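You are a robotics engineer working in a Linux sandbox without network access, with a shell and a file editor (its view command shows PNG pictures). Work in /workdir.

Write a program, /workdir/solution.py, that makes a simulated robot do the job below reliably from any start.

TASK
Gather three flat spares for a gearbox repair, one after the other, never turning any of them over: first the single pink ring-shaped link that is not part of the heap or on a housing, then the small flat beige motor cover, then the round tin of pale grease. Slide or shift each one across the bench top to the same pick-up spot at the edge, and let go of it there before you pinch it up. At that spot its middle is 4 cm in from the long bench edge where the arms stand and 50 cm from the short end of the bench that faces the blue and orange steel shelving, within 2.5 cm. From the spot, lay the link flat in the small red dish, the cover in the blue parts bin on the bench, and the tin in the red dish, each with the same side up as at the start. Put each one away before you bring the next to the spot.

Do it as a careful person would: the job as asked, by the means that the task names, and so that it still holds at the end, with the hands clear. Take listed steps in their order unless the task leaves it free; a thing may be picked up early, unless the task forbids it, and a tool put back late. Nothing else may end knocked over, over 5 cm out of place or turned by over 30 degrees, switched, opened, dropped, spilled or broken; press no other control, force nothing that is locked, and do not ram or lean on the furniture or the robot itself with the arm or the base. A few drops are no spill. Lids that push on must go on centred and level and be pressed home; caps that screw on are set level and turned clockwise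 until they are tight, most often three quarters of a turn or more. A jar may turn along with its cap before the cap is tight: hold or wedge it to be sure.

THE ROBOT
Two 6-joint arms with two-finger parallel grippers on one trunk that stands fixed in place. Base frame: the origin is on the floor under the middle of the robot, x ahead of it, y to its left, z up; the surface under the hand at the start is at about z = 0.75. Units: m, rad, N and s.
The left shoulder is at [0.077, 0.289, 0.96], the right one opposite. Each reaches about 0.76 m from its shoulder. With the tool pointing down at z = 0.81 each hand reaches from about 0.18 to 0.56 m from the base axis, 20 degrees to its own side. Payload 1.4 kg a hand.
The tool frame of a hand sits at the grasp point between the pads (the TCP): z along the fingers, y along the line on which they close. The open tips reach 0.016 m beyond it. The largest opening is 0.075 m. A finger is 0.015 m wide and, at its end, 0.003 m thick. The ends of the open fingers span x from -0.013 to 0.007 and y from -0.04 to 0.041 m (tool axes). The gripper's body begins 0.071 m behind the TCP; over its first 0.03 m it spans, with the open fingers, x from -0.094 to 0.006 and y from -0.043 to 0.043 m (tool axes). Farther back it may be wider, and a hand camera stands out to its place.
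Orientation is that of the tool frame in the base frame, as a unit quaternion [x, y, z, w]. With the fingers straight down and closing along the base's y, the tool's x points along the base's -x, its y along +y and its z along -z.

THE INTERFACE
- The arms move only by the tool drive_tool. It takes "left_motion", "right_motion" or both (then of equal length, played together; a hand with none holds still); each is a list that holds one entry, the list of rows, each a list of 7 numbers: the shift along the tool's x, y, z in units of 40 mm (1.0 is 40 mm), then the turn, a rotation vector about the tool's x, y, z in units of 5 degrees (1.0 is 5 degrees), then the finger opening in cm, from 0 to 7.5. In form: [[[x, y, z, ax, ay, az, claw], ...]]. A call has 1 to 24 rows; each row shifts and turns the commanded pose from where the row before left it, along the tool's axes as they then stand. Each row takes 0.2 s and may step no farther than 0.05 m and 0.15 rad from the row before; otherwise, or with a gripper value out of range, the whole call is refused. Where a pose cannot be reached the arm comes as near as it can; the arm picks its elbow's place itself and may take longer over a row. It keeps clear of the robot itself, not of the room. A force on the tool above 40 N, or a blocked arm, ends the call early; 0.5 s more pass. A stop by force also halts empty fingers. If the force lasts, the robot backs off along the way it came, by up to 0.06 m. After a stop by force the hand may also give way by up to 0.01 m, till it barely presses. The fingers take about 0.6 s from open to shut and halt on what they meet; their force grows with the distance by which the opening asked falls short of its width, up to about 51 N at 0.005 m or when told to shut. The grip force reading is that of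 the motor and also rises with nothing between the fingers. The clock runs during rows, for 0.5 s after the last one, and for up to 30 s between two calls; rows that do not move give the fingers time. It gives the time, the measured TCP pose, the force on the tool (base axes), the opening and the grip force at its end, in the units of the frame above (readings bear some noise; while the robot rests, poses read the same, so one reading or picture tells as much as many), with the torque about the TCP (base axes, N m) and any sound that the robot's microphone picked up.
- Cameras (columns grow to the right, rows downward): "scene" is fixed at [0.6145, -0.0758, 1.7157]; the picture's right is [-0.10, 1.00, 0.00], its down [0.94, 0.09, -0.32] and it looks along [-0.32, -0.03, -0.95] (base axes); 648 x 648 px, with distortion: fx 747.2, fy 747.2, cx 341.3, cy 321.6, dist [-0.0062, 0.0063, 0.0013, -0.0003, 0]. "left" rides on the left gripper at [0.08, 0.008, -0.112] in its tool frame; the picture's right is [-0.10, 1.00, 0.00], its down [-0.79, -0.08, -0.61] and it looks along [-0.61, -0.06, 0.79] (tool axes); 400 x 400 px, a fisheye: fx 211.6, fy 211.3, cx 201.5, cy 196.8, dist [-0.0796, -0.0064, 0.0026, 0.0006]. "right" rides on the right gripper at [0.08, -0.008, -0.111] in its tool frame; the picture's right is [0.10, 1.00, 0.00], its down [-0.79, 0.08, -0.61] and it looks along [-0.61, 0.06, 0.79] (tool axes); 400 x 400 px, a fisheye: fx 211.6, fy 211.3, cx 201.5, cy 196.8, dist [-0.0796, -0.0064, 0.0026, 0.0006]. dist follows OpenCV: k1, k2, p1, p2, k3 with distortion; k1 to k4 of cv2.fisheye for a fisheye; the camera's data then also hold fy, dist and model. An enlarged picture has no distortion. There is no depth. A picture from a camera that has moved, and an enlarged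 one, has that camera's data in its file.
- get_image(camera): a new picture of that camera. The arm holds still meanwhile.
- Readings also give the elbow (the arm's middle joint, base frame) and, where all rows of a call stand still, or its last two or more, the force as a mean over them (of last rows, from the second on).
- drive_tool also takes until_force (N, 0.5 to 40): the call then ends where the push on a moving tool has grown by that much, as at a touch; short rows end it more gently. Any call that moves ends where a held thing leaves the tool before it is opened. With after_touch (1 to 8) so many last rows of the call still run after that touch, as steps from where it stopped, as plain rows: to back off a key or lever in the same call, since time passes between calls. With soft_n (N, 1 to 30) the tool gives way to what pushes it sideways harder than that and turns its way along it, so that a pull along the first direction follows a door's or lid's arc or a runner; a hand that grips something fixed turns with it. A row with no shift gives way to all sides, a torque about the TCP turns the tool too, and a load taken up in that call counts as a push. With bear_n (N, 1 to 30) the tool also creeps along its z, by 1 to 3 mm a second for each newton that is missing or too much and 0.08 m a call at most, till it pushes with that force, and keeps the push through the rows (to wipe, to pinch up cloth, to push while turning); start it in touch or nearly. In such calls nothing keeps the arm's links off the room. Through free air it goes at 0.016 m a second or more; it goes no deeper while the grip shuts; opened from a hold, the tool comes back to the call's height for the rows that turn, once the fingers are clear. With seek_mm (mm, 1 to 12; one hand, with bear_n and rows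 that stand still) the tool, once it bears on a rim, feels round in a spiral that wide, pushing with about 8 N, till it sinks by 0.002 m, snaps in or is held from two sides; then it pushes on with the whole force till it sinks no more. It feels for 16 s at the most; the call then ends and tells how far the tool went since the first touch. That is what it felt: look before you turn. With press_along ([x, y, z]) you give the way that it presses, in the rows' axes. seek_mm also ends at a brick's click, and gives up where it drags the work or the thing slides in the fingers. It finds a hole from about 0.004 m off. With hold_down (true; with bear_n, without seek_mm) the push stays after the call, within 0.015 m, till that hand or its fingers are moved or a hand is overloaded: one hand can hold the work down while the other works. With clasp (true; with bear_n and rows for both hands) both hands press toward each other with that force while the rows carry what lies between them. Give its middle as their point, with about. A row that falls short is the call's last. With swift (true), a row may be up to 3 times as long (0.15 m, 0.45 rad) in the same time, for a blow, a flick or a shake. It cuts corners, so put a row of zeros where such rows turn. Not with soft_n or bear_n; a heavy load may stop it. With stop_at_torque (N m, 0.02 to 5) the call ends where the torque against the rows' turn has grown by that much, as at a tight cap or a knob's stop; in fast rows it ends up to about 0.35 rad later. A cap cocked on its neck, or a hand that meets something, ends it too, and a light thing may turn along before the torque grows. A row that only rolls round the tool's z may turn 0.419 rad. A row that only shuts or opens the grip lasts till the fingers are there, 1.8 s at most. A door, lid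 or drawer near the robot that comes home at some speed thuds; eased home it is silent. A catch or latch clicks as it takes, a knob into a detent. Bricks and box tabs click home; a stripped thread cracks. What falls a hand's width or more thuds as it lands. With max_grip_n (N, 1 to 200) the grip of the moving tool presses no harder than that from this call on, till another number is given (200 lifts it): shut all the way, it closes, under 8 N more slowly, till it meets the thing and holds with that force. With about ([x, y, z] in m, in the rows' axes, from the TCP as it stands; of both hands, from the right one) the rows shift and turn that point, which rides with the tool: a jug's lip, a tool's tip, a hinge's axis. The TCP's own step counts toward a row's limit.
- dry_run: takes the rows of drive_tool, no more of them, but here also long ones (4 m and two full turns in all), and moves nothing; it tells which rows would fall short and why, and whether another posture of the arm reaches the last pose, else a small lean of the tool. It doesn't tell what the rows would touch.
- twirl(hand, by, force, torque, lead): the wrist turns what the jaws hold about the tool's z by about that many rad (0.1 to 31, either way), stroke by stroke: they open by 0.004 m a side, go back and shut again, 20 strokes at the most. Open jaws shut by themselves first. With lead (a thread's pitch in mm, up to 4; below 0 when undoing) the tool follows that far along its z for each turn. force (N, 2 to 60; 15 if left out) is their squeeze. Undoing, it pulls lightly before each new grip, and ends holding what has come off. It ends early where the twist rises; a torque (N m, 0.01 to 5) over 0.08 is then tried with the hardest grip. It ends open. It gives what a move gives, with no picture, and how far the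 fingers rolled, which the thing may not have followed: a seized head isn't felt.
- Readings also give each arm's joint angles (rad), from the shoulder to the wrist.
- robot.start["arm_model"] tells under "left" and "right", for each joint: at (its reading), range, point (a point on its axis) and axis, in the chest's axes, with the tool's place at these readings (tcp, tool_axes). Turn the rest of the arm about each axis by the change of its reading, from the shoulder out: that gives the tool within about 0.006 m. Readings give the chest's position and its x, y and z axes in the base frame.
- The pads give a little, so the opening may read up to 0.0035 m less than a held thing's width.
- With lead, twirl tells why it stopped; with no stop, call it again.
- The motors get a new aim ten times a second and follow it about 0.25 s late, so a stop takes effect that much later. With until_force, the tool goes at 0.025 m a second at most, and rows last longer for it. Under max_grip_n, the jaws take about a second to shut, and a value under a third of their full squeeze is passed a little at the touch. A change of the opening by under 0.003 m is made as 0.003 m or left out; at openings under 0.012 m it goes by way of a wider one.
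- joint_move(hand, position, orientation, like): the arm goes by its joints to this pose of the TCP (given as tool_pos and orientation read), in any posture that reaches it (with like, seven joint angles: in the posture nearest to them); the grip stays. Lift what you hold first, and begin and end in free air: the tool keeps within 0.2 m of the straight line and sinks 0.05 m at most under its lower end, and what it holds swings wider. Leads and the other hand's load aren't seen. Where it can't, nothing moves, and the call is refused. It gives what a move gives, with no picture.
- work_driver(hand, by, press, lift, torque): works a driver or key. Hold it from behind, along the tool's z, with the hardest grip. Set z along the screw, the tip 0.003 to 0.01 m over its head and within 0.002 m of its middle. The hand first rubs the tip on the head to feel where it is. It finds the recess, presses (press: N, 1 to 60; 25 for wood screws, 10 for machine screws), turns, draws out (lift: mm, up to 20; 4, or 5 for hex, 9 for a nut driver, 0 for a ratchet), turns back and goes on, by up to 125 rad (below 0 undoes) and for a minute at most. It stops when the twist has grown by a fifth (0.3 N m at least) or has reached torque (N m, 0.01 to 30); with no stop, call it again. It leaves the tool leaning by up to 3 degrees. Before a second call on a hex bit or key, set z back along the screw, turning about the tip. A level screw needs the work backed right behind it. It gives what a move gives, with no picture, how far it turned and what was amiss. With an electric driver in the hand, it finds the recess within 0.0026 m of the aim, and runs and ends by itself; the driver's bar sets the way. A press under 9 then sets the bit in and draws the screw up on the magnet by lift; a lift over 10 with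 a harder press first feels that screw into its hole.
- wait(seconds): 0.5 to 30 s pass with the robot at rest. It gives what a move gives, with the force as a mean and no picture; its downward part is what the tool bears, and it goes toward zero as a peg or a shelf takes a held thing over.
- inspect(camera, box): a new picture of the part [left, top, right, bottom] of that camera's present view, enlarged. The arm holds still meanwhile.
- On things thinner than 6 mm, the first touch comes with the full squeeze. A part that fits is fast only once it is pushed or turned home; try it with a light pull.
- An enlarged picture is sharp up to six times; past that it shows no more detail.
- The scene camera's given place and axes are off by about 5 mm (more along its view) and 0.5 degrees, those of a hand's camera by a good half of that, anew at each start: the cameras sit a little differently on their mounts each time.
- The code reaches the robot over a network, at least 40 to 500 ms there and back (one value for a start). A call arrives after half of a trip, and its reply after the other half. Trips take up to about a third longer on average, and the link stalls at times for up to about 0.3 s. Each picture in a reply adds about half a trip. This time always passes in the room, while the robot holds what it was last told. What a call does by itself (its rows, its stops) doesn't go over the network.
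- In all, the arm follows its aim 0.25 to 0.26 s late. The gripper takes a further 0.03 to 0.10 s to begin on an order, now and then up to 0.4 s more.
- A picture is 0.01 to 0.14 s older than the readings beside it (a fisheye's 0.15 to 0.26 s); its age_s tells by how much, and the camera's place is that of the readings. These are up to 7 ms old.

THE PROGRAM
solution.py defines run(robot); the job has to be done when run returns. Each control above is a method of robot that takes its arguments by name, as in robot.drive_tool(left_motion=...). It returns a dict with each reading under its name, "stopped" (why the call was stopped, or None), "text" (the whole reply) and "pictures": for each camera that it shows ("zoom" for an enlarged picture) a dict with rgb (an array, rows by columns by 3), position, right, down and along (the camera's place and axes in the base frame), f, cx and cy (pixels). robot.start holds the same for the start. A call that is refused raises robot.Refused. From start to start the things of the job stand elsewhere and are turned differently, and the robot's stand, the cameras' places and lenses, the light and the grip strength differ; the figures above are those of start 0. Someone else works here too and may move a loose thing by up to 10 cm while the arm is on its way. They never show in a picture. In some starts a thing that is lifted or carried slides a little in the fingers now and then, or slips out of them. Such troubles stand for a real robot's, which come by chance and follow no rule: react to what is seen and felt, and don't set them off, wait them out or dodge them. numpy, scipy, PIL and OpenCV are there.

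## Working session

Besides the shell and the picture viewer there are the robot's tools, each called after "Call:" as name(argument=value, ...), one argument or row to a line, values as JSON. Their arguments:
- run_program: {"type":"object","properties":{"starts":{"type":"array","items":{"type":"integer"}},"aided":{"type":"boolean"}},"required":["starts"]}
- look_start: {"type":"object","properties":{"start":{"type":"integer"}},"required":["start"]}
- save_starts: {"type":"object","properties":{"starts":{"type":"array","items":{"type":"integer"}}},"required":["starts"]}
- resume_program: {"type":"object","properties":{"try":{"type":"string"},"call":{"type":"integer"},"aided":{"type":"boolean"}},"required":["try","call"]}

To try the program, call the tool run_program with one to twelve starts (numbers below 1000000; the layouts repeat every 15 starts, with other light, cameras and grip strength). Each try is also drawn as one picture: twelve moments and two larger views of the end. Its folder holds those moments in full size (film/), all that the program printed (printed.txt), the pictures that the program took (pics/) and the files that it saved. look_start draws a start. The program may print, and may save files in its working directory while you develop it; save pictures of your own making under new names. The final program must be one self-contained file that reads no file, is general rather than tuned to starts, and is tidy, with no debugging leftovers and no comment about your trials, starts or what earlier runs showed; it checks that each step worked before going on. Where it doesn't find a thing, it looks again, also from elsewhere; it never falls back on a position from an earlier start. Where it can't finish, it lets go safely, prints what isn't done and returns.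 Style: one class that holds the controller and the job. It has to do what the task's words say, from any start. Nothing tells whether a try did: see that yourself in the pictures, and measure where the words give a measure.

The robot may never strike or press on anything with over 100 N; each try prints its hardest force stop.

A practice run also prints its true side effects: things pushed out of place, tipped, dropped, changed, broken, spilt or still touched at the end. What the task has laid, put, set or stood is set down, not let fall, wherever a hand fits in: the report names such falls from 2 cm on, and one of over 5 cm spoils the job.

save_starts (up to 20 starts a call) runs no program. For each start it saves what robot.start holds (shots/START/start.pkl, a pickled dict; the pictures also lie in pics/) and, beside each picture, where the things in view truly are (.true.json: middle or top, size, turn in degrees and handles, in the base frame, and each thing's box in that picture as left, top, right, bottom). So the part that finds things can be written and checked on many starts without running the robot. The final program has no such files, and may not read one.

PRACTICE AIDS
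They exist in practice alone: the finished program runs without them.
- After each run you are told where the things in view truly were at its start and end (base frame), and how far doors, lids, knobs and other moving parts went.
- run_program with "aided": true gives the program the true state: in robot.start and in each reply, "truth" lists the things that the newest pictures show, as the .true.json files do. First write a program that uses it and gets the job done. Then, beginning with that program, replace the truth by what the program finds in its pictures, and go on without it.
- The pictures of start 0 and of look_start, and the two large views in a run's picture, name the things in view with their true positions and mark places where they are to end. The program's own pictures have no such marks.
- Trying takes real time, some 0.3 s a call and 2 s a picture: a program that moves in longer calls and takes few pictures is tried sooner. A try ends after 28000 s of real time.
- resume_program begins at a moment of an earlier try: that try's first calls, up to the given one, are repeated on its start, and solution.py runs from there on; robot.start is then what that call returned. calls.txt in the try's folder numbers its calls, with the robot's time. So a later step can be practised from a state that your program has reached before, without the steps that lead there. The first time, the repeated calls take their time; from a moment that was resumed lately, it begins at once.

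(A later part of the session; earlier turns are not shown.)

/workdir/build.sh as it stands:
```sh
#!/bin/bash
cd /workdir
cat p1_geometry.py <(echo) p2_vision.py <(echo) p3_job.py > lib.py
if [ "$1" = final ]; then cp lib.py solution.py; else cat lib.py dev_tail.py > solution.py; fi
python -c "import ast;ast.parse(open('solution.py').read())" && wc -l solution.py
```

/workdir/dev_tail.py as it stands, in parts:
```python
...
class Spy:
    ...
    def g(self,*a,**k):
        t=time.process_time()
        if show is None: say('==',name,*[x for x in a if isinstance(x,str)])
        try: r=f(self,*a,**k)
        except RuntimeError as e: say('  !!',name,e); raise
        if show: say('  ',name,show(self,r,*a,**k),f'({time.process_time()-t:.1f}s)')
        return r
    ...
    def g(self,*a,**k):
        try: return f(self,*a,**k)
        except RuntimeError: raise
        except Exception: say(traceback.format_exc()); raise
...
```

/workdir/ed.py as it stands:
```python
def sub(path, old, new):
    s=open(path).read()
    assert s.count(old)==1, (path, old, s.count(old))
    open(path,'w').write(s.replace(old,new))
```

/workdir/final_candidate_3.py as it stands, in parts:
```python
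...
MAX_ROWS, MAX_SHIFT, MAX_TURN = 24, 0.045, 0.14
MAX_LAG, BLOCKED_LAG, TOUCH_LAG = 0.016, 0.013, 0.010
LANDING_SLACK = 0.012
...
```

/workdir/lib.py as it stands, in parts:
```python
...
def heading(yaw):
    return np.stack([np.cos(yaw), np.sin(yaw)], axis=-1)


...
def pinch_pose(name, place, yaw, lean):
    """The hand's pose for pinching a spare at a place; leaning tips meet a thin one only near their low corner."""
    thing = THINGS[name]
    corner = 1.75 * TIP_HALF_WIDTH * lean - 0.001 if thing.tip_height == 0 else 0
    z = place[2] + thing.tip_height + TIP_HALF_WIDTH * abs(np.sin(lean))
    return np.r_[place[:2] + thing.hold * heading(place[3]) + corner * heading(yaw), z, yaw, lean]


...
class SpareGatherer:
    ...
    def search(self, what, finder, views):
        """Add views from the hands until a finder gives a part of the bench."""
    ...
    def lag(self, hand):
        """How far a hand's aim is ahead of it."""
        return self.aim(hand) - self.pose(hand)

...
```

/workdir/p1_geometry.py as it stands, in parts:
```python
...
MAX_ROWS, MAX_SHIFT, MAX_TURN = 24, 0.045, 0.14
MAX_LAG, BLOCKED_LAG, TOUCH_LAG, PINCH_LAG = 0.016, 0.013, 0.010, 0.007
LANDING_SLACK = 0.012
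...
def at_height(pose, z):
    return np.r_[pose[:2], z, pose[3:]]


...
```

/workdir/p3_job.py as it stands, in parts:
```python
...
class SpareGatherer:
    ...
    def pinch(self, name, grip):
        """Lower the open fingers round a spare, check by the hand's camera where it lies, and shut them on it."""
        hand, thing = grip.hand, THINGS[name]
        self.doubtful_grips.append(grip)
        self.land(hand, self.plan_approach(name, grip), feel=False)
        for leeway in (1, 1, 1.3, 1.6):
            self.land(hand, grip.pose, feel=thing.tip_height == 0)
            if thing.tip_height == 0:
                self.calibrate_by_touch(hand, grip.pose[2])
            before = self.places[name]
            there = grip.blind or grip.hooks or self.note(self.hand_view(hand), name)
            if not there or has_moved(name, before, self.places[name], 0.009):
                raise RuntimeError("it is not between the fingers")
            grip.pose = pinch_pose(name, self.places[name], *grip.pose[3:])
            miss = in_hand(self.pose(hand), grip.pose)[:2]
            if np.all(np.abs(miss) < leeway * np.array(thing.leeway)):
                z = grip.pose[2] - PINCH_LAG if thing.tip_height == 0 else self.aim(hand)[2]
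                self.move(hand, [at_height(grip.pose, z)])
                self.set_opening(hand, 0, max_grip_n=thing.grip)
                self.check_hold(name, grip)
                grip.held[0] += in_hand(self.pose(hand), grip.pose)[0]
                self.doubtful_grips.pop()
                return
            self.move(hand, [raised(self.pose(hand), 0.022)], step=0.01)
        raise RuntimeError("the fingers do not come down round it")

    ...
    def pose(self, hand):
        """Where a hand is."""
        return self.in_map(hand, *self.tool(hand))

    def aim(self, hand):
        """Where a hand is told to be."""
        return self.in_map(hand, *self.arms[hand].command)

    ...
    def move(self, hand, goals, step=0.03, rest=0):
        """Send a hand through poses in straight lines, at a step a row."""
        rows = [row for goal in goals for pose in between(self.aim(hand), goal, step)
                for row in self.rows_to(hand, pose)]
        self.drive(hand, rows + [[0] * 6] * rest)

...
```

```bash
cd /workdir; cat > t_push.py <<'EOF'
import glob,re,sys,numpy as np
for f in sorted(sum((glob.glob(f'runs/{r}_*/dev.txt') for r in sys.argv[1:]),[])):
    for seg in open(f).read().split('PUSH ')[1:]:
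        L=seg.split('\n')
        if any('!! slide' in l for l in L):
            k=[i for i,l in enumerate(L) if '!! ' in l][0]; t=[i for i,l in enumerate(L[:k]) if l.startswith('   touch')]
            print(f[5:-8],L[0],L[k][5:40])
            for l in L[t[-1]-1 if t else k-3:k][:8]:
                if 'get_image' not in l and 'wait' not in l: print('    ',re.sub(r'stopped in row.*?\): (.{22}).*one',r'STOP \1',re.sub(r'\s+\d+ t\d+ ','',l))[:150])
EOF
python t_push.py 047
```

```text
047_start231 0.0095 pinch the fingers do not hold it
     r n1 [487.9 -48.9 753.2 127 0] lag [0.2 -1.9 3.3] g26.9/0 F [-6 -4  1]  
        touch right dz 3.2
        note link () True [487.2 -51.6 750.0 87 1] d[7.2 -2.6] cands 0.87/1.08/0.87 (0.2s)
     r n1 [487.9 -48.4 749.8 127 0] lag [-0.1 0.0 9.3] g26.9/0 F [-1  0  4]  
     r n2 [487.7 -49.2 749.8 127 0] lag [-0.3 -0.8 9.3] g0.0/5 F [1 2 3]   |link [486.0 -45.0 752.0] y73 t0
047_start231 0.0055 pinch the fingers do not hold it
     r n1 [493.4 -44.4 750.1 84 12] lag [-1.7 0.4 3.6] g28.5/0 F [-4 -2  0]  
        touch right dz -1.0
        note link () True [494.2 -48.8 750.0 89 1] d[8.2 -3.8] cands 0.98/0.13/0.94 0.90/0.92/0.90 (0.3s)
     r n1 [492.7 -44.3 750.8 84 12] lag [-1.6 -0.5 5.2] g28.5/0 F [1 0 0]  
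     r n2 [492.5 -43.6 751.4 84 13] lag [-1.9 0.2 5.8] g0.0/39 F [-5 -3  0]  
047_start231 0.0095 pinch the fingers do not hold it
     r n1 [495.7 -46.6 752.1 -25 22] lag [-0.1 2.4 3.6] g26.9/0 F [2 2 1]  
        touch right dz 0.0
        note link () True [495.2 -48.5 750.0 126 1] d[7.2 -3.5] cands 0.80/1.03/0.80 (0.2s)
     r n1 [495.1 -45.7 751.7 -25 22] lag [-0.2 0.6 9.1] g26.9/0 F [-4 -3  3]  
     r n2 [497.2 -44.8 753.8 -25 22] lag [2.0 1.6 11.2] g0.4/0 F [-7 -4  4]   |link [494.0 -40.0 752.0] y118 t0
047_start250 0.0055 pinch the fingers do not hold it
     r n1 [359.7 -178.4 750.7 141 -11] lag [1.6 -1.0 3.3] g28.2/0 F [-1  1  2]  
        touch right dz -0.3
        note link () True [354.8 -173.6 750.0 -32 1] d[10.8 -6.6] cands 0.90/1.07/0.90 (0.2s)
     r n1 [359.9 -178.6 750.8 141 -11] lag [-0.4 -1.2 5.3] g28.2/1 F [-3 -2  4]  
     r n2 [361.9 -177.3 750.7 141 -10] lag [1.6 0.1 5.3] g0.0/43 F [-2 -1  4]   |link [337.0 -153.0 752.0] y-137 t0
047_start252 0.0095 slide_to_spot the left hand stopped
     l n1 [331.0 -104.2 752.2 -38 23] lag [1.4 -2.0 3.8] g27.2/0 F [0 0 0]  
        touch left dz 0.2
        note link () True [332.6 -104.4 750.0 156 1] d[-6.4 -5.4] cands 0.86/1.11/0.86 (0.1s)
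     l n1 [331.0 -104.6 751.5 -38 22] lag [-0.0 -0.2 9.0] g27.2/0 F [-4  7  4]  
     l n2 [334.7 -108.2 751.7 -38 23] lag [3.7 -3.8 9.2] g16.0/7 F [0 0 3]   |link [340.0 -101.0 752.0] y138 t0
     l n1 [335.1 -108.4 752.5 -38 23] lag [0.4 -0.2 1.8] g16.0/6 F [-1  2 -1]  
     l n2 [331.5 -111.0 752.3 -45 23] lag [4.7 -7.1 2.3] g0.0/0 F [0 0 0] STOP the held thing left th  |link [346.0 -128.0 752.0] y-21 t0
047_start252 0.0075 pinch the fingers do not hold it
     r n1 [295.6 -127.1 750.6 129 16] lag [4.3 1.8 3.5] g26.8/0 F [1 1 8]  
        touch right dz -1.0
        note link () True [294.5 -125.9 750.0 -65 1] d[-10.5 -7.9] cands 0.86/1.07/0.86 (0.1s)
     r n1 [296.6 -128.3 751.2 129 16] lag [1.6 -0.1 7.1] g26.8/0 F [-5 -2 11]  
     r n2 [296.6 -128.3 751.2 130 17] lag [1.6 -0.2 7.1] g24.4/3 F [-3  0 10]  
047_start252 0.0095 pinch the fingers do not hold it
     r n1 [300.5 -129.9 751.2 132 -1] lag [3.2 -1.1 3.5] g27.2/2 F [-2 -1  7]  
        touch right dz 1.2
        note link () True [298.2 -125.4 750.0 -63 1] d[-8.8 -10.4] cands 0.90/1.01/0.90 (0.2s)
     r n1 [300.5 -129.7 749.5 132 -1] lag [-0.2 0.0 9.0] g26.8/0 F [-6 -3 12]  
     r n2 [300.8 -129.7 749.8 132 -1] lag [0.0 -0.1 9.3] g24.8/4 F [-5 -1 13]  
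047_start252 0.0095 slide_to_spot the fingers do not ho
     r n1 [293.3 -108.7 751.1 125 22] lag [4.5 -0.2 3.7] g26.8/0 F [-3 -3  6]  
        touch right dz -0.9
        note link () True [293.3 -108.8 750.0 -59 1] d[-9.7 -9.8] cands 0.87/1.05/0.87 (0.2s)
     r n1 [294.5 -110.2 751.8 125 22] lag [0.8 -0.2 9.2] g26.8/0 F [-5 -3 10]  
     r n2 [298.1 -107.6 751.6 125 22] lag [4.4 2.5 9.0] g18.0/4 F [-1 -1 11]   |link [304.0 -86.0 752.0] y-176 t0
     r n1 [300.8 -107.1 752.1 125 22] lag [2.6 0.5 1.5] g0.0/25 F [-3 -2  2]  
     r n2 [301.8 -105.8 752.4 118 22] lag [0.1 -2.3 2.3] g0.0/25 F [0 0 4]  
047_start257 0.0095 pinch the fingers do not hold it
     r n1 [457.2 -60.1 753.3 -51 22] lag [4.3 3.9 4.1] g27.0/0 F [2 1 1]  
        touch right dz 1.3
        note link () True [455.7 -63.0 750.0 104 1] d[-5.3 3.0] cands 0.84/1.05/0.84 (0.1s)
     r n1 [458.1 -61.5 751.1 -51 22] lag [1.6 -0.3 8.5] g27.1/1 F [-4 -4  3]  
     r n2 [459.5 -59.5 751.1 -51 22] lag [3.0 1.7 8.5] g0.2/0 F [-1 -1  3]   |link [472.0 -80.0 752.0] y87 t0
047_start257 0.0055 pinch the right hand stopped (stopp
     r n1 [464.1 -85.0 751.3 -51 17] lag [2.3 2.7 3.9] g27.1/0 F [-3 -3 -1]  
        touch right dz -0.3
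        note link () True [464.0 -87.9 750.0 114 1] d[-7.0 3.1] cands 0.87/0.97/0.87 (0.1s)
     r n1 [465.7 -83.5 752.0 -51 17] lag [2.2 2.2 5.9] g27.1/0 F [-6 -4  1]  
     r n2 [466.1 -83.3 752.6 -51 17] lag [2.6 2.3 6.5] g4.0/46 F [0 0 1] STOP the held thing left th  |link [480.0 -91.0 752.0] y107 t1
047_start257 0.0075 pinch the fingers do not hold it
     r n1 [474.4 -86.5 751.1 -32 17] lag [2.5 3.0 3.8] g26.9/0 F [1 1 0]  
        touch right dz -0.5
        note link () True [475.1 -90.4 750.0 121 1] d[-4.9 1.6] cands 0.83/0.95/0.83 (0.1s)
     r n1 [473.7 -86.4 750.9 -32 17] lag [-0.9 1.6 6.8] g26.9/0 F [-1  0  1]  
     r n2 [475.9 -85.6 752.3 -32 17] lag [1.3 2.4 8.2] g4.6/8 F [-3 -1  2]   |link [484.0 -94.0 752.0] y91 t0
047_start262 0.0055 slide_to_spot the left hand stopped
     l n1 [434.6 -0.7 748.8 22 -10] lag [4.0 -2.7 3.6] g28.0/0 F [ 7 -4  2]  
        touch left dz -2.2
        note link () True [440.0 -0.6 750.0 167 1] d[4.0 5.4] cands 0.94/0.77/0.94 (0.4s)
     l n1 [433.8 -1.3 750.4 22 -10] lag [0.2 -0.6 4.9] g28.0/0 F [-11   6   2]  
     l n2 [434.4 -1.8 750.5 22 -10] lag [0.8 -1.1 5.0] g14.4/7 F [-6  4  1]   |link [436.0 -6.0 752.0] y175 t5
     l n1 [436.1 -2.8 753.8 22 -10] lag [1.8 -1.0 4.3] g14.4/6 F [-10   7   1]   |link [438.0 -7.0 756.0] y175 t5
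     l n2 [436.4 -3.1 751.3 23 -10] lag [16.7 2.1 5.1] g14.4/6 F [-1  0 -1] STOP the force on the tool   |link [437.0 -7.0 752.0] y175 t5
```

```bash
cd /workdir && cat > t_pinch4.py <<'EOF'
import glob,re,sys,numpy as np
from lib import *
rows=[]
for f in sorted(glob.glob('runs/0*/dev.txt')):
    if not '020'<=f[5:8]<='039' or f[5:8] in('027','028','029','030','031','032'): continue
    L=open(f).read().split('\n'); inp=False; prev=None
    for i,l in enumerate(L):
        if l.startswith('== '): inp=l.startswith('== pinch link')
        m=re.match(r'\s+\d+ t\d+ ([lr]) n\d+ \[(.*?)\] lag \[(.*?)\] g([\d.]+)',l)
        if m:
            p=np.array(m[2].split(),float); lag=np.array(m[3].split(),float); g=float(m[4]); n=re.search(r'note link \(\) True \[(.*?)\]',L[i-1])
            if inp and n and g<24:
                q=np.array(n[1].split(),float); place=np.r_[q[:3]/1000,np.radians(q[3]),q[4]]; P=np.r_[p[:3]/1000,np.radians(p[3:])]
                want=pinch_pose('link',place,P[3],P[4]); h=heading(P[3])
                end=(P[:2]-want[:2])@h*1000; aim=end-lag[:2]@h; before=aim+prev[:2]@h
                nxt=' '.join(L[i:i+6]); lost=g<10.6 or '!! ' in nxt and 'left the tool' not in nxt
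                rows.append((p[4],before,aim,end,lost))
            prev=lag
A=np.array(rows); print(len(A),A[:,4].sum())
print('leans',{int(k):(int(A[s,4].sum()),int(s.sum())) for k in(-20,-10,0,6,12,17,22) for s in[abs(A[:,0]-k)<2.6]})
for lo,hi in((-9,-4),(-4,-2),(-2,2),(2,4),(4,9)):
    s=(A[:,2]>lo)&(A[:,2]<=hi); print('aim off',lo,hi,int(A[s,4].sum()),'/',s.sum(),'jump',np.percentile(A[s,3]-A[s,1],[5,50,95]).round(1) if s.any() else '')
print(A[A[:,4]>0].round(1))
EOF
python t_pinch4.py
```

```text
212 3.0
leans {-20: (1, 4), -10: (0, 6), 0: (1, 81), 6: (0, 14), 12: (0, 44), 17: (0, 44), 22: (1, 19)}
aim off -9 -4 0 / 7 jump [-1.5 -0.1  0.2]
aim off -4 -2 0 / 52 jump [-2.9 -0.1  0.7]
aim off -2 2 1 / 131 jump [-1.1  0.   1. ]
aim off 2 4 1 / 18 jump [-0.3  0.4  2.6]
aim off 4 9 1 / 4 jump [0.7 3.8 4.9]
[[ -0.    1.7   2.5   1.    1. ]
 [-20.    0.   -1.   -0.4   1. ]
 [ 22.   -0.    4.4   4.5   1. ]]
```

```bash
cd /workdir && python - <<'EOF'
from ed import sub
sub('p3_job.py','''                z = grip.pose[2] - PINCH_LAG if thing.tip_height == 0 else self.aim(hand)[2]
                self.move(hand, [at_height(grip.pose, z)])
''','')
sub('p1_geometry.py','MAX_LAG, BLOCKED_LAG, TOUCH_LAG, PINCH_LAG = 0.016, 0.013, 0.010, 0.007','MAX_LAG, BLOCKED_LAG, TOUCH_LAG = 0.016, 0.013, 0.010')
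EOF
./build.sh final && diff final_candidate_3.py solution.py; awk 'length>120' solution.py | wc -l; python -m pyflakes solution.py 2>&1 | head
```

```text
1363 solution.py
64c64
< SURE_OVERLAP, SURE_SUM = 0.72, 1.45
---
> SURE_OVERLAP, SURE_SUM, SURE_LEAD = 0.72, 1.45, 0.2
112a113
> JOINT_BULK = np.vstack([disc(0.045, z) for z in (0.0, 0.07)])
277a279,288
> def joint_points(model, chest, angles):
>     """Where an arm's joints are at given angles, from the shoulder out."""
>     points, axes = np.add(model["point"], chest), np.array(model["axis"])
>     for joint, change in enumerate(np.subtract(angles, model["at"])):
>         turn = Rotation.from_rotvec(axes[joint] * change)
>         points[joint:] = points[joint] + turn.apply(points[joint:] - points[joint])
>         axes[joint:] = turn.apply(axes[joint:])
>     return points
> 
> 
332c343
<     view.dark = (view.tint < 0.22) & (view.light < 0.42)
---
>     view.hidden = (view.tint < 0.22) & (view.light < 0.42)
432,434c443,445
< def hide(view, points):
<     """Keep the part of a picture that some points span from being taken for the bench top's edge."""
<     view.white[mask_of(view, cv2.convexHull(np.float32(project(view, points)))[:, 0])] = np.nan
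---
> def spanned_by(view, points):
>     """The mask of the part of a picture that some points span."""
>     return mask_of(view, cv2.convexHull(np.float32(np.clip(project(view, points), -20000, 20000)))[:, 0])
466c477
<     unclear = cv2.dilate(np.uint8(view.dark), np.ones((5, 5)), borderType=cv2.BORDER_CONSTANT, borderValue=1)
---
>     unclear = cv2.dilate(np.uint8(view.hidden), np.ones((5, 5)), borderType=cv2.BORDER_CONSTANT, borderValue=1)
507,510c518
<     seen = np.count_nonzero(expected & blob.mask)
<     if seen < 0.4 * np.count_nonzero(expected):
<         return 0.0
<     return seen / np.count_nonzero(blob.mask | (expected & ~view.dark))
---
>     return np.count_nonzero(expected & blob.mask) / np.count_nonzero(blob.mask | (expected & ~view.hidden))
521a530
>     A find is sure if both are high and, for a container, if it would fit clearly worse crosswise.
536c545
<         blob.place = min(fits, key=lambda fit: fit[1])[0]
---
>         blob.place, *rivals = [place for place, _ in sorted(fits, key=lambda fit: fit[1])]
539,540c548,554
<         blob.share = np.count_nonzero(mask_of(view, contour) & ~view.dark) / cv2.contourArea(contour)
<         yield blob
---
>         expected = mask_of(view, contour)
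>         blob.share = np.count_nonzero(expected & ~view.hidden) / cv2.contourArea(contour)
>         rivals = [place for place in rivals if thing.hollow and has_moved(name, blob.place, place, 0.01)]
>         lead = blob.overlap - max((overlap(view, name, place, blob) for place in rivals), default=0)
>         blob.sure = blob.overlap > SURE_OVERLAP and blob.overlap + blob.share > SURE_SUM and lead > SURE_LEAD
>         if np.count_nonzero(expected & blob.mask) > 0.4 * np.count_nonzero(expected):
>             yield blob
590,596c604,611
<     """Two points of the bench edge at which the arms stand, or None."""
<     points = np.vstack([on_level(view, long_edge_pixels(view), BENCH_Z) for view in views])
<     points = points[in_line(points[:, 1], points[:, 0], 0.1, 0.004)]
<     if len(points) < 40:
<         return None
<     line = np.polyfit(points[:, 1], points[:, 0], 1)
<     return np.array([[np.polyval(line, y), y, BENCH_Z] for y in (-0.3, 0.3)])
---
>     """Two points of the bench edge at which the arms stand, from the first view or else from all, or None."""
>     for chosen in (views[:1], views):
>         points = np.vstack([on_level(view, long_edge_pixels(view), BENCH_Z) for view in chosen])
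>         points = points[in_line(points[:, 1], points[:, 0], 0.1, 0.004)]
>         if len(points) >= 40:
>             line = np.polyfit(points[:, 1], points[:, 0], 1)
>             return np.array([[np.polyval(line, y), y, BENCH_Z] for y in (-0.3, 0.3)])
>     return None
661c676
<     labels, _ = ndimage.label(cv2.morphologyEx(np.uint8(view.dark), cv2.MORPH_OPEN, np.ones((3, 3))))
---
>     labels, _ = ndimage.label(cv2.morphologyEx(np.uint8(view.hidden), cv2.MORPH_OPEN, np.ones((3, 3))))
690a706
>         self.first_sides = {}
711c727,731
<         self.withdraw()
---
>         for hand in SIDES:
>             try:
>                 self.withdraw(hand)
>             except (RuntimeError, self.robot.Refused) as trouble:
>                 print(f"The {hand} hand could not withdraw: {trouble}.")
714a735,736
>             if done and self.places[name][4] != self.first_sides[name]:
>                 print(f"The {name} does NOT have the same side up as at the start.")
718c740
<         self.withdraw()
---
>         self.withdraw(*SIDES)
730c752
<                 self.withdraw()
---
>                 self.withdraw(*SIDES)
739c761
<             except RuntimeError as trouble:
---
>             except (RuntimeError, self.robot.Refused) as trouble:
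837c859
<                 grip.held[0] += miss[0]
---
>                 grip.held[0] += in_hand(self.pose(hand), grip.pose)[0]
876,885c898,904
<     def withdraw(self):
<         """Set down whatever a hand still holds, and park both arms."""
<         for hand, arm in self.arms.items():
<             try:
<                 if arm.opening == 0 and self.gap(hand) > 0.005:
<                     self.lower(hand, at_height(self.pose(hand), BENCH_Z), feel=True)
<                     self.release(hand, RELEASE_PLAY)
<                 self.park(hand)
<             except (RuntimeError, self.robot.Refused) as trouble:
<                 print(f"The {hand} hand could not withdraw: {trouble}.")
---
>     def withdraw(self, *hands):
>         """Set down whatever the hands still hold, wherever they meet a surface, and park them."""
>         for hand in hands:
>             if self.arms[hand].opening == 0 and self.gap(hand) > 0.005:
>                 self.lower(hand, at_height(self.pose(hand), BENCH_Z), feel=True, depth=0.06)
>                 self.release(hand, RELEASE_PLAY)
>             self.park(hand)
1044c1063
<         view = make_view(self.robot.get_image(camera="scene")["pictures"]["scene"])
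---
>         view = self.scene_view(self.robot.get_image(camera="scene")["pictures"]["scene"])
1059c1078,1089
<         return make_view(self.robot.inspect(camera="scene", box=box)["pictures"]["zoom"])
---
>         return self.scene_view(self.robot.inspect(camera="scene", box=box)["pictures"]["zoom"])
> 
>     def scene_view(self, picture):
>         """A view from above, in which all that is colourless along the arms counts as hidden."""
>         view, start = make_view(picture), self.robot.start
>         for hand in SIDES:
>             angles = self.readings[f"{hand}_joint angles"]
>             joints = joint_points(start["arm_model"][hand], start["chest position"], angles)
>             for inner, outer in zip(joints[2:], joints[3:]):
>                 link = np.vstack([inner + JOINT_BULK, outer + JOINT_BULK])
>                 view.hidden |= spanned_by(view, link) & (view.tint < 0.3)
>         return view
1062c1092,1095
<         """The blobs that may be a thing; those in easy reach and near its last place come first."""
---
>         """The blobs that may be a thing; those in easy reach and near its last place come first.
> 
>         A blob belongs to the thing that covers it best, and a spare that was set down has a head start.
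>         """
1064c1097,1098
<                  if all(overlap(view, other, place, blob) < blob.overlap for other, place in self.others(name).items())]
---
>                  if all(overlap(view, other, place, blob) + 0.3 * (other in self.set_down) < blob.overlap
>                         for other, place in self.others(name).items())]
1083c1117
<             if blob.overlap > SURE_OVERLAP and blob.overlap + blob.share > SURE_SUM:
---
>             if blob.sure:
1095a1130
>         self.first_sides.setdefault(name, place[4])
1123c1158
<             if name not in seen and near and self.note(view, name, 0.004):
---
>             if near and (THINGS[name].hollow or name not in seen) and self.note(view, name, 0.004):
1141c1176,1177
<         hide(view, tip + finger_points(self.gap(hand) + 0.004) @ (axes @ HAND_TO_TOOL).T)
---
>         fingers = tip + finger_points(self.gap(hand) + 0.004) @ (axes @ HAND_TO_TOOL).T
>         view.white[spanned_by(view, fingers)] = np.nan
1297,1298c1333,1334
<     def lower(self, hand, goal, feel=False):
<         """Lower a hand to a pose within a narrowing funnel; with feel, go on until it meets something.
---
>     def lower(self, hand, goal, feel, depth=0.015):
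>         """Lower a hand to a pose in a narrowing funnel; with feel, go on by up to a depth until it meets something.
1309c1345
<             if height < -0.015:
---
>             if height < -depth:
0
python3.13: No module named pyflakes
```

```bash
cd /workdir && cp solution.py final_candidate_4.py && cp p1_geometry.py p1_v4.py && cp p2_vision.py p2_v4.py && cp p3_job.py p3_v4.py && python - <<'EOF'
import ast,re
src=open('solution.py').read(); t=ast.parse(src)
names=[n.name for n in ast.walk(t) if isinstance(n,ast.FunctionDef)]+[x.id for n in t.body if isinstance(n,ast.Assign) for tg in n.targets for x in ast.walk(tg) if isinstance(x,ast.Name)]
print('unused:',[n for n in names if len(re.findall(r'\b'+n+r'\b',src))<2 and n!='__init__'])
print([w for w in('open(','pickle','truth','imwrite','json') if w in src])
EOF
ls runs | grep -c "start10[3-9][9]\|start10[4-9]"
```

```text
unused: []
[]
1
```

Call:
run_program(
  starts=[1039,1040,1041,1042,1043,1044,1045,1046,1047,1048,1049,1050],
)

```text
start 1039: the program ran to its end; ended at 303 s after 254 calls; force stops 0; side effects: none; picture: runs/048_start1039/film.png
truly, at the start (base frame, m): crank link middle [0.362, -0.142, 0.752], turned -179.0 degrees; bare bench strip top [0.345, 0.3, 0.75], turned 90.0 degrees; reject dish top [0.427, 0.019, 0.754], turned 58.0 degrees; motor cover middle [0.266, 0.013, 0.756], turned 40.0 degrees; pin bin top [0.508, -0.19, 0.754], turned -5.0 degrees; grease tin middle [0.316, 0.084, 0.76], turned 87.0 degrees; reject dish middle [0.427, 0.019, 0.762], turned 58.0 degrees; pin bin middle [0.508, -0.19, 0.787], turned -5.0 degrees; marker pen middle [0.61, 0.03, 0.759], turned 102.0 degrees; rubber stamp middle [0.65, -0.32, 0.789], turned -180.0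 degrees; ink pad middle [0.575, -0.425, 0.758], turned 90.0 degrees
truly, at the end (base frame, m): crank link middle [0.414, 0.002, 0.756], turned 118.0 degrees; bare bench strip top [0.345, 0.3, 0.75], turned 90.0 degrees; reject dish top [0.427, 0.019, 0.754], turned 58.0 degrees; motor cover middle [0.507, -0.157, 0.76], turned -96.0 degrees; pin bin top [0.508, -0.19, 0.754], turned -5.0 degrees; grease tin middle [0.433, 0.03, 0.764], turned 13.0 degrees; bare housing middle [0.561, 0.446, 0.761], turned 81.0 degrees; ink pad middle [0.575, -0.425, 0.758], turned 90.0 degrees; pin bin middle [0.508, -0.19, 0.787], turned -5.0 degrees
truly, parts that move: count key slides from 0 (shut) to 2 (open) mm: -0 at the start, -0 to -0 on the way, -0 at the end; zero key slides from 0 (shut) to 2 (open) mm: -0 at the start, -0 to -0 on the way, -0 at the end; contact arm turns from -4 (shut) to 100 (open) degrees: 100 at the start, 100 to 100 on the way, 100 at the end
The link lies in the dish.
The cover lies in the bin.
The tin lies in the dish.

start 1040: the program ran to its end; ended at 352 s after 296 calls; force stops 0; side effects: none; picture: runs/048_start1040/film.png
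truly, at the start (base frame, m): crank link middle [0.371, -0.053, 0.752], turned -104.0 degrees; bare bench strip top [0.345, 0.35, 0.75], turned 90.0 degrees; reject dish top [0.45, 0.075, 0.754], turned 62.0 degrees; motor cover middle [0.232, 0.078, 0.756], turned -60.0 degrees; pin bin top [0.564, -0.122, 0.754], turned 112.0 degrees; grease tin middle [0.314, 0.101, 0.76], turned -28.0 degrees; reject dish middle [0.45, 0.075, 0.762], turned 62.0 degrees; marker pen middle [0.61, 0.08, 0.759], turned 102.0 degrees; pin bin middle [0.564, -0.122, 0.787], turned 112.0 degrees
truly, at the end (base frame, m): crank link middle [0.467, 0.096, 0.756], turned -55.0 degrees; bare bench strip top [0.345, 0.35, 0.75], turned 90.0 degrees; reject dish top [0.451, 0.076, 0.754], turned 62.0 degrees; motor cover middle [0.517, -0.145, 0.76], turned -156.0 degrees; pin bin top [0.564, -0.124, 0.754], turned 113.0 degrees; grease tin middle [0.445, 0.068, 0.764], turned 8.0 degrees; bare housing middle [0.561, 0.496, 0.761], turned 81.0 degrees; ink pad middle [0.575, -0.375, 0.758], turned 90.0 degrees
truly, parts that move: count key slides from 0 (shut) to 2 (open) mm: -0 at the start, -0 to -0 on the way, -0 at the end; zero key slides from 0 (shut) to 2 (open) mm: -0 at the start, -0 to -0 on the way, -0 at the end; contact arm turns from -4 (shut) to 100 (open) degrees: 100 at the start, 100 to 100 on the way, 100 at the end
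Trouble with the cover: it is no longer at the spot.
The link lies in the dish.
The cover lies in the bin.
The tin lies in the dish.

start 1041: the program ran to its end; ended at 355 s after 281 calls; force stops 0; side effects: cover was dropped, not set down; motor cover was let fall 9 cm into its place; picture: runs/048_start1041/film.png
truly, at the start (base frame, m): crank link middle [0.477, 0.056, 0.752], turned -47.0 degrees; bare bench strip top [0.445, 0.35, 0.75], turned 90.0 degrees; reject dish top [0.555, 0.071, 0.754], turned -179.0 degrees; motor cover middle [0.391, 0.071, 0.756], turned 20.0 degrees; pin bin top [0.637, -0.109, 0.754], turned 100.0 degrees; grease tin middle [0.419, 0.226, 0.76], turned -131.0 degrees; reject dish middle [0.555, 0.071, 0.762], turned -179.0 degrees
truly, at the end (base frame, m): crank link middle [0.539, 0.072, 0.756], turned -106.0 degrees; bare bench strip top [0.445, 0.35, 0.75], turned 90.0 degrees; reject dish top [0.556, 0.07, 0.754], turned -179.0 degrees; motor cover middle [0.582, -0.155, 0.76], turned 115.0 degrees; pin bin top [0.637, -0.109, 0.754], turned 100.0 degrees; grease tin middle [0.575, 0.067, 0.764], turned 144.0 degrees
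truly, parts that move: count key slides from 0 (shut) to 2 (open) mm: -0 at the start, -0 to -0 on the way, -0 at the end; zero key slides from 0 (shut) to 2 (open) mm: -0 at the start, -0 to -0 on the way, -0 at the end; contact arm turns from -4 (shut) to 100 (open) degrees: 100 at the start, 100 to 100 on the way, 100 at the end
Trouble with the cover: the right hand stopped (stopped in row 9 (right hand): the held thing left the tool; the commanded pose is now the measured one).
Trouble with the tin: the hand's camera does not see it.
The link lies in the dish.
The cover lies in the bin.
The tin lies in the dish.

start 1042: the program ran to its end; ended at 374 s after 324 calls; force stops 0; side effects: none; picture: runs/048_start1042/film.png
truly, at the start (base frame, m): crank link middle [0.436, -0.006, 0.752], turned 150.0 degrees; bare bench strip top [0.395, 0.3, 0.75], turned 90.0 degrees; reject dish top [0.494, 0.077, 0.754], turned 21.0 degrees; motor cover middle [0.339, 0.055, 0.756], turned -74.0 degrees; pin bin top [0.615, -0.157, 0.754], turned 97.0 degrees; grease tin middle [0.334, 0.164, 0.76], turned 25.0 degrees; reject dish middle [0.494, 0.077, 0.762], turned 21.0 degrees; pin bin middle [0.615, -0.157, 0.787], turned 97.0 degrees
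truly, at the end (base frame, m): crank link middle [0.471, 0.072, 0.756], turned 81.0 degrees; bare bench strip top [0.395, 0.3, 0.75], turned 90.0 degrees; reject dish top [0.494, 0.077, 0.754], turned 21.0 degrees; motor cover middle [0.566, -0.164, 0.76], turned -173.0 degrees; pin bin top [0.615, -0.157, 0.754], turned 97.0 degrees; grease tin middle [0.507, 0.082, 0.764], turned 119.0 degrees; bare housing middle [0.611, 0.446, 0.761], turned 81.0 degrees
truly, parts that move: zero key slides from 0 (shut) to 2 (open) mm: -0 at the start, -0 to -0 on the way, -0 at the end; count key slides from 0 (shut) to 2 (open) mm: -0 at the start, -0 to -0 on the way, -0 at the end; contact arm turns from -4 (shut) to 100 (open) degrees: 100 at the start, 100 to 100 on the way, 100 at the end
Trouble with the link: it is no longer at the spot.
The link lies in the dish.
The cover lies in the bin.
The tin lies in the dish.

start 1043: the program ran to its end; ended at 336 s after 270 calls; force stops 0; side effects: none; picture: runs/048_start1043/film.png
truly, at the start (base frame, m): crank link middle [0.37, -0.091, 0.752], turned -95.0 degrees; bare bench strip top [0.345, 0.3, 0.75], turned 90.0 degrees; reject dish top [0.455, 0.132, 0.754], turned 29.0 degrees; motor cover middle [0.265, 0.083, 0.756], turned 77.0 degrees; pin bin top [0.511, -0.14, 0.754], turned -84.0 degrees; grease tin middle [0.312, 0.195, 0.76], turned 73.0 degrees; reject dish middle [0.455, 0.132, 0.762], turned 29.0 degrees; pin bin middle [0.511, -0.14, 0.787], turned -84.0 degrees; marker pen middle [0.61, 0.03, 0.759], turned 102.0 degrees
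truly, at the end (base frame, m): crank link middle [0.476, 0.144, 0.756], turned -90.0 degrees; bare bench strip top [0.345, 0.3, 0.75], turned 90.0 degrees; reject dish top [0.455, 0.132, 0.754], turned 29.0 degrees; motor cover middle [0.466, -0.147, 0.76], turned 5.0 degrees; pin bin top [0.511, -0.14, 0.754], turned -84.0 degrees; grease tin middle [0.444, 0.13, 0.764], turned 83.0 degrees; bare housing middle [0.561, 0.446, 0.761], turned 81.0 degrees; ink pad middle [0.575, -0.425, 0.758], turned 90.0 degrees
truly, parts that move: count key slides from 0 (shut) to 2 (open) mm: -0 at the start, -0 to -0 on the way, -0 at the end; zero key slides from 0 (shut) to 2 (open) mm: -0 at the start, -0 to -0 on the way, -0 at the end
The link lies in the dish.
The cover lies in the bin.
The tin lies in the dish.

start 1044: the program ran to its end; ended at 377 s after 281 calls; force stops 0; side effects: none; picture: runs/048_start1044/film.png
truly, at the start (base frame, m): crank link middle [0.45, 0.001, 0.752], turned 6.0 degrees; bare bench strip top [0.395, 0.35, 0.75], turned 90.0 degrees; reject dish top [0.493, 0.095, 0.754], turned 114.0 degrees; motor cover middle [0.403, 0.184, 0.756], turned 95.0 degrees; pin bin top [0.603, -0.123, 0.754], turned -106.0 degrees; grease tin middle [0.396, 0.282, 0.76], turned 78.0 degrees; reject dish middle [0.493, 0.095, 0.762], turned 114.0 degrees; pin bin middle [0.603, -0.123, 0.787], turned -106.0 degrees
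truly, at the end (base frame, m): crank link middle [0.504, 0.074, 0.756], turned 175.0 degrees; bare bench strip top [0.395, 0.35, 0.75], turned 90.0 degrees; reject dish top [0.493, 0.095, 0.754], turned 114.0 degrees; motor cover middle [0.553, -0.112, 0.76], turned -16.0 degrees; pin bin top [0.603, -0.123, 0.754], turned -106.0 degrees; grease tin middle [0.49, 0.108, 0.764], turned -121.0 degrees; bare housing middle [0.611, 0.496, 0.761], turned 81.0 degrees
truly, parts that move: contact arm turns from -4 (shut) to 100 (open) degrees: 100 at the start, 100 to 100 on the way, 100 at the end
The link lies in the dish.
The cover lies in the bin.
The tin lies in the dish.

start 1045: the program ran to its end; ended at 372 s after 330 calls; force stops 0; side effects: none; picture: runs/048_start1045/film.png
truly, at the start (base frame, m): crank link middle [0.344, -0.167, 0.752], turned -48.0 degrees; bare bench strip top [0.345, 0.25, 0.75], turned 90.0 degrees; reject dish top [0.471, -0.06, 0.754], turned -33.0 degrees; motor cover middle [0.262, 0.037, 0.756], turned 87.0 degrees; pin bin top [0.509, -0.246, 0.754], turned -80.0 degrees; grease tin middle [0.325, 0.059, 0.76], turned 105.0 degrees; pin bin middle [0.509, -0.246, 0.787], turned -80.0 degrees; reject dish middle [0.471, -0.06, 0.762], turned -33.0 degrees; rubber stamp middle [0.65, -0.37, 0.789], turned -180.0 degrees; marker pen middle [0.61, -0.02, 0.759], turned 102.0 degrees; ink pad middle [0.575, -0.475, 0.758], turned 90.0 degrees
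truly, at the end (base frame, m): crank link middle [0.485, -0.077, 0.756], turned 43.0 degrees; bare bench strip top [0.345, 0.25, 0.75], turned 90.0 degrees; reject dish top [0.471, -0.06, 0.754], turned -33.0 degrees; motor cover middle [0.482, -0.252, 0.76], turned 9.0 degrees; pin bin top [0.509, -0.246, 0.754], turned -80.0 degrees; grease tin middle [0.459, -0.057, 0.764], turned 44.0 degrees; pin bin middle [0.509, -0.246, 0.787], turned -80.0 degrees; bare housing middle [0.561, 0.396, 0.761], turned 81.0 degrees; ink pad middle [0.575, -0.475, 0.758], turned 90.0 degrees; bare housing middle [0.559, 0.647, 0.761], turned 94.0 degrees
truly, parts that move: zero key slides from 0 (shut) to 2 (open) mm: -0 at the start, -0 to -0 on the way, -0 at the end; count key slides from 0 (shut) to 2 (open) mm: -0 at the start, -0 to -0 on the way, -0 at the end
Trouble with the link: it is no longer at the spot.
The link lies in the dish.
The cover lies in the bin.
The tin lies in the dish.

start 1046: the program ran to its end; ended at 585 s after 447 calls; force stops 0; side effects: none; picture: runs/048_start1046/film.png
truly, at the start (base frame, m): crank link middle [0.442, -0.117, 0.752], turned -162.0 degrees; bare bench strip top [0.395, 0.25, 0.75], turned 90.0 degrees; reject dish top [0.505, 0.048, 0.754], turned -85.0 degrees; motor cover middle [0.412, -0.05, 0.756], turned 125.0 degrees; pin bin top [0.594, -0.228, 0.754], turned 75.0 degrees; grease tin middle [0.39, 0.17, 0.76], turned 144.0 degrees; reject dish middle [0.505, 0.048, 0.762], turned -85.0 degrees; pin bin middle [0.594, -0.228, 0.787], turned 75.0 degrees; marker pen middle [0.66, -0.02, 0.759], turned 102.0 degrees
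truly, at the end (base frame, m): crank link middle [0.505, 0.067, 0.756], turned 171.0 degrees; bare bench strip top [0.395, 0.25, 0.75], turned 90.0 degrees; reject dish top [0.506, 0.048, 0.754], turned -85.0 degrees; motor cover middle [0.572, -0.224, 0.76], turned 165.0 degrees; pin bin top [0.594, -0.228, 0.754], turned 75.0 degrees; grease tin middle [0.512, 0.035, 0.764], turned -147.0 degrees; bare housing middle [0.611, 0.396, 0.761], turned 81.0 degrees
truly, parts that move: zero key slides from 0 (shut) to 2 (open) mm: -0 at the start, -0 to -0 on the way, -0 at the end; count key slides from 0 (shut) to 2 (open) mm: -0 at the start, -0 to -0 on the way, -0 at the end; contact arm turns from -4 (shut) to 100 (open) degrees: 100 at the start, 100 to 100 on the way, 100 at the end
Trouble with the link: the left hand stopped (stopped in row 24 (left hand): the held thing left the tool; the commanded pose is now the measured one).
Trouble with the link: the left hand stopped (stopped in row 12 (left hand): the held thing left the tool; the commanded pose is now the measured one).
The link lies in the dish.
The cover lies in the bin.
The tin lies in the dish.

start 1047: the program ran to its end; ended at 434 s after 336 calls; force stops 0; side effects: none; picture: runs/048_start1047/film.png
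truly, at the start (base frame, m): crank link middle [0.371, -0.095, 0.752], turned 133.0 degrees; bare bench strip top [0.345, 0.3, 0.75], turned 90.0 degrees; reject dish top [0.437, 0.015, 0.754], turned -114.0 degrees; motor cover middle [0.256, 0.061, 0.756], turned 7.0 degrees; pin bin top [0.508, -0.232, 0.754], turned 170.0 degrees; grease tin middle [0.248, 0.144, 0.76], turned 68.0 degrees; pin bin middle [0.508, -0.232, 0.787], turned 170.0 degrees; reject dish middle [0.437, 0.015, 0.762], turned -114.0 degrees; marker pen middle [0.61, 0.03, 0.759], turned 102.0 degrees; rubber stamp middle [0.65, -0.32, 0.789], turned -180.0 degrees; ink pad middle [0.575, -0.425, 0.758], turned 90.0 degrees
truly, at the end (base frame, m): crank link middle [0.423, -0.008, 0.756], turned 125.0 degrees; bare bench strip top [0.345, 0.3, 0.75], turned 90.0 degrees; reject dish top [0.438, 0.013, 0.754], turned -114.0 degrees; motor cover middle [0.499, -0.285, 0.76], turned 79.0 degrees; pin bin top [0.508, -0.232, 0.754], turned 170.0 degrees; grease tin middle [0.446, 0.02, 0.764], turned 128.0 degrees; pin bin middle [0.508, -0.232, 0.787], turned 170.0 degrees; bare housing middle [0.561, 0.446, 0.761], turned 81.0 degrees; ink pad middle [0.575, -0.425, 0.758], turned 90.0 degrees
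truly, parts that move: count key slides from 0 (shut) to 2 (open) mm: -0 at the start, -0 to -0 on the way, -0 at the end; zero key slides from 0 (shut) to 2 (open) mm: -0 at the start, -0 to -0 on the way, -0 at the end; contact arm turns from -4 (shut) to 100 (open) degrees: 100 at the start, 100 to 100 on the way, 100 at the end
Trouble with the link: the left hand stopped (stopped in row 1 (left hand): the held thing left the tool; the commanded pose is now the measured one).
Trouble with the link: the left hand stopped (stopped in row 6 (left hand): the held thing left the tool; the commanded pose is now the measured one).
The link lies in the dish.
The cover lies in the bin.
The tin lies in the dish.

start 1048: the program ran to its end; ended at 351 s after 283 calls; force stops 0; side effects: none; picture: runs/048_start1048/film.png
truly, at the start (base frame, m): crank link middle [0.448, -0.118, 0.752], turned -78.0 degrees; bare bench strip top [0.395, 0.3, 0.75], turned 90.0 degrees; reject dish top [0.487, 0.082, 0.754], turned 94.0 degrees; motor cover middle [0.344, 0.058, 0.756], turned -20.0 degrees; pin bin top [0.555, -0.238, 0.754], turned 178.0 degrees; grease tin middle [0.329, 0.127, 0.76], turned -96.0 degrees; reject dish middle [0.487, 0.082, 0.762], turned 94.0 degrees; marker pen middle [0.66, 0.03, 0.759], turned 102.0 degrees; pin bin middle [0.555, -0.238, 0.787], turned 178.0 degrees
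truly, at the end (base frame, m): crank link middle [0.489, 0.108, 0.756], turned -25.0 degrees; bare bench strip top [0.395, 0.3, 0.75], turned 90.0 degrees; reject dish top [0.487, 0.082, 0.754], turned 94.0 degrees; motor cover middle [0.542, -0.256, 0.76], turned 179.0 degrees; pin bin top [0.555, -0.238, 0.754], turned 178.0 degrees; grease tin middle [0.485, 0.075, 0.764], turned 78.0 degrees; bare housing middle [0.611, 0.446, 0.761], turned 81.0 degrees; pin bin middle [0.555, -0.238, 0.787], turned 178.0 degrees
truly, parts that move: count key slides from 0 (shut) to 2 (open) mm: -0 at the start, -0 to -0 on the way, -0 at the end; zero key slides from 0 (shut) to 2 (open) mm: -0 at the start, -0 to -0 on the way, -0 at the end; contact arm turns from -4 (shut) to 100 (open) degrees: 100 at the start, 100 to 100 on the way, 100 at the end
The link lies in the dish.
The cover lies in the bin.
The tin lies in the dish.

start 1049: the program ran to its end; ended at 303 s after 269 calls; force stops 0; side effects: none; picture: runs/048_start1049/film.png
truly, at the start (base frame, m): crank link middle [0.386, -0.169, 0.752], turned 74.0 degrees; bare bench strip top [0.345, 0.3, 0.75], turned 90.0 degrees; reject dish top [0.433, 0.063, 0.754], turned -98.0 degrees; motor cover middle [0.305, 0.011, 0.756], turned 8.0 degrees; pin bin top [0.606, -0.186, 0.754], turned -177.0 degrees; grease tin middle [0.323, 0.121, 0.76], turned 136.0 degrees; reject dish middle [0.433, 0.063, 0.762], turned -98.0 degrees; marker pen middle [0.61, 0.03, 0.759], turned 102.0 degrees; ink pad middle [0.575, -0.425, 0.758], turned 90.0 degrees
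truly, at the end (base frame, m): crank link middle [0.428, 0.042, 0.756], turned 143.0 degrees; bare bench strip top [0.345, 0.3, 0.75], turned 90.0 degrees; reject dish top [0.433, 0.063, 0.754], turned -98.0 degrees; motor cover middle [0.583, -0.222, 0.76], turned 4.0 degrees; pin bin top [0.608, -0.184, 0.754], turned -177.0 degrees; grease tin middle [0.436, 0.076, 0.764], turned 73.0 degrees; bare housing middle [0.561, 0.446, 0.761], turned 81.0 degrees; ink pad middle [0.575, -0.425, 0.758], turned 90.0 degrees
truly, parts that move: count key slides from 0 (shut) to 2 (open) mm: -0 at the start, -0 to -0 on the way, -0 at the end; zero key slides from 0 (shut) to 2 (open) mm: -0 at the start, -0 to -0 on the way, -0 at the end; contact arm turns from -4 (shut) to 100 (open) degrees: 100 at the start, 100 to 100 on the way, 100 at the end
The link lies in the dish.
The cover lies in the bin.
The tin lies in the dish.

start 1050: the program ran to its end; ended at 391 s after 321 calls; force stops 0; side effects: none; picture: runs/048_start1050/film.png
truly, at the start (base frame, m): crank link middle [0.416, -0.078, 0.752], turned 80.0 degrees; bare bench strip top [0.395, 0.25, 0.75], turned 90.0 degrees; reject dish top [0.484, 0.013, 0.754], turned 74.0 degrees; motor cover middle [0.291, -0.013, 0.756], turned -152.0 degrees; pin bin top [0.555, -0.252, 0.754], turned 93.0 degrees; grease tin middle [0.35, 0.065, 0.76], turned -95.0 degrees; reject dish middle [0.484, 0.013, 0.762], turned 74.0 degrees; pin bin middle [0.555, -0.252, 0.787], turned 93.0 degrees
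truly, at the end (base frame, m): crank link middle [0.491, 0.033, 0.756], turned 150.0 degrees; bare bench strip top [0.395, 0.25, 0.75], turned 90.0 degrees; reject dish top [0.484, 0.013, 0.754], turned 74.0 degrees; motor cover middle [0.502, -0.256, 0.76], turned -177.0 degrees; pin bin top [0.555, -0.252, 0.754], turned 93.0 degrees; grease tin middle [0.485, 0.004, 0.764], turned 43.0 degrees; pin bin middle [0.555, -0.252, 0.787], turned 93.0 degrees; bare housing middle [0.611, 0.396, 0.761], turned 81.0 degrees
truly, parts that move: zero key slides from 0 (shut) to 2 (open) mm: -0 at the start, -0 to -0 on the way, -0 at the end; count key slides from 0 (shut) to 2 (open) mm: -0 at the start, -0 to -0 on the way, -0 at the end; contact arm turns from -4 (shut) to 100 (open) degrees: 100 at the start, 100 to 100 on the way, 100 at the end
Trouble with the link: the left hand stopped (stopped in row 14 (left hand): the held thing left the tool; the commanded pose is now the measured one).
The link lies in the dish.
The cover lies in the bin.
The tin lies in the dish.
```

```bash
cd /workdir; ls runs/048_start1041 runs/048_start1041/film; grep -n "wait\|joint_move" runs/048_start1041/calls.txt; ls runs/048_start1041/pics | grep png | tr '\n' ' '
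```

```text
runs/048_start1041:
calls.txt
film
film.png
pics
printed.txt
solution.py

runs/048_start1041/film:
00_0s.png
01_28s.png
02_52s.png
03_85s.png
04_106s.png
05_137s.png
06_169s.png
07_207s.png
08_264s.png
09_305s.png
10_330s.png
11_355s.png
158:158 199.6 s wait
161:161 205.8 s joint_move
000_left.png 000_right.png 000_scene.png 004_scene.png 005_zoom.png 006_zoom.png 007_zoom.png 008_zoom.png 009_zoom.png 011_left.png 012_zoom.png 013_left.png 016_left.png 020_right.png 021_zoom.png 022_right.png 025_right.png 027_right.png 030_scene.png 033_scene.png 034_left.png 051_left.png 060_left.png 067_left.png 079_scene.png 080_zoom.png 083_scene.png 084_left.png 100_left.png 105_scene.png 106_left.png 124_left.png 128_scene.png 129_scene.png 131_scene.png 132_left.png 144_left.png 149_left.png 155_left.png 164_scene.png 165_zoom.png 167_scene.png 168_right.png 180_right.png 189_scene.png 190_zoom.png 191_scene.png 193_scene.png 194_left.png 205_left.png 210_left.png 216_left.png 223_left.png 229_left.png 240_scene.png 241_zoom.png 243_scene.png 244_left.png 247_scene.png 249_scene.png 250_left.png 259_left.png 264_left.png 274_scene.png 276_scene.png 277_left.png 288_left.png 293_scene.png 294_left.png 311_left.png 314_scene.png 
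```

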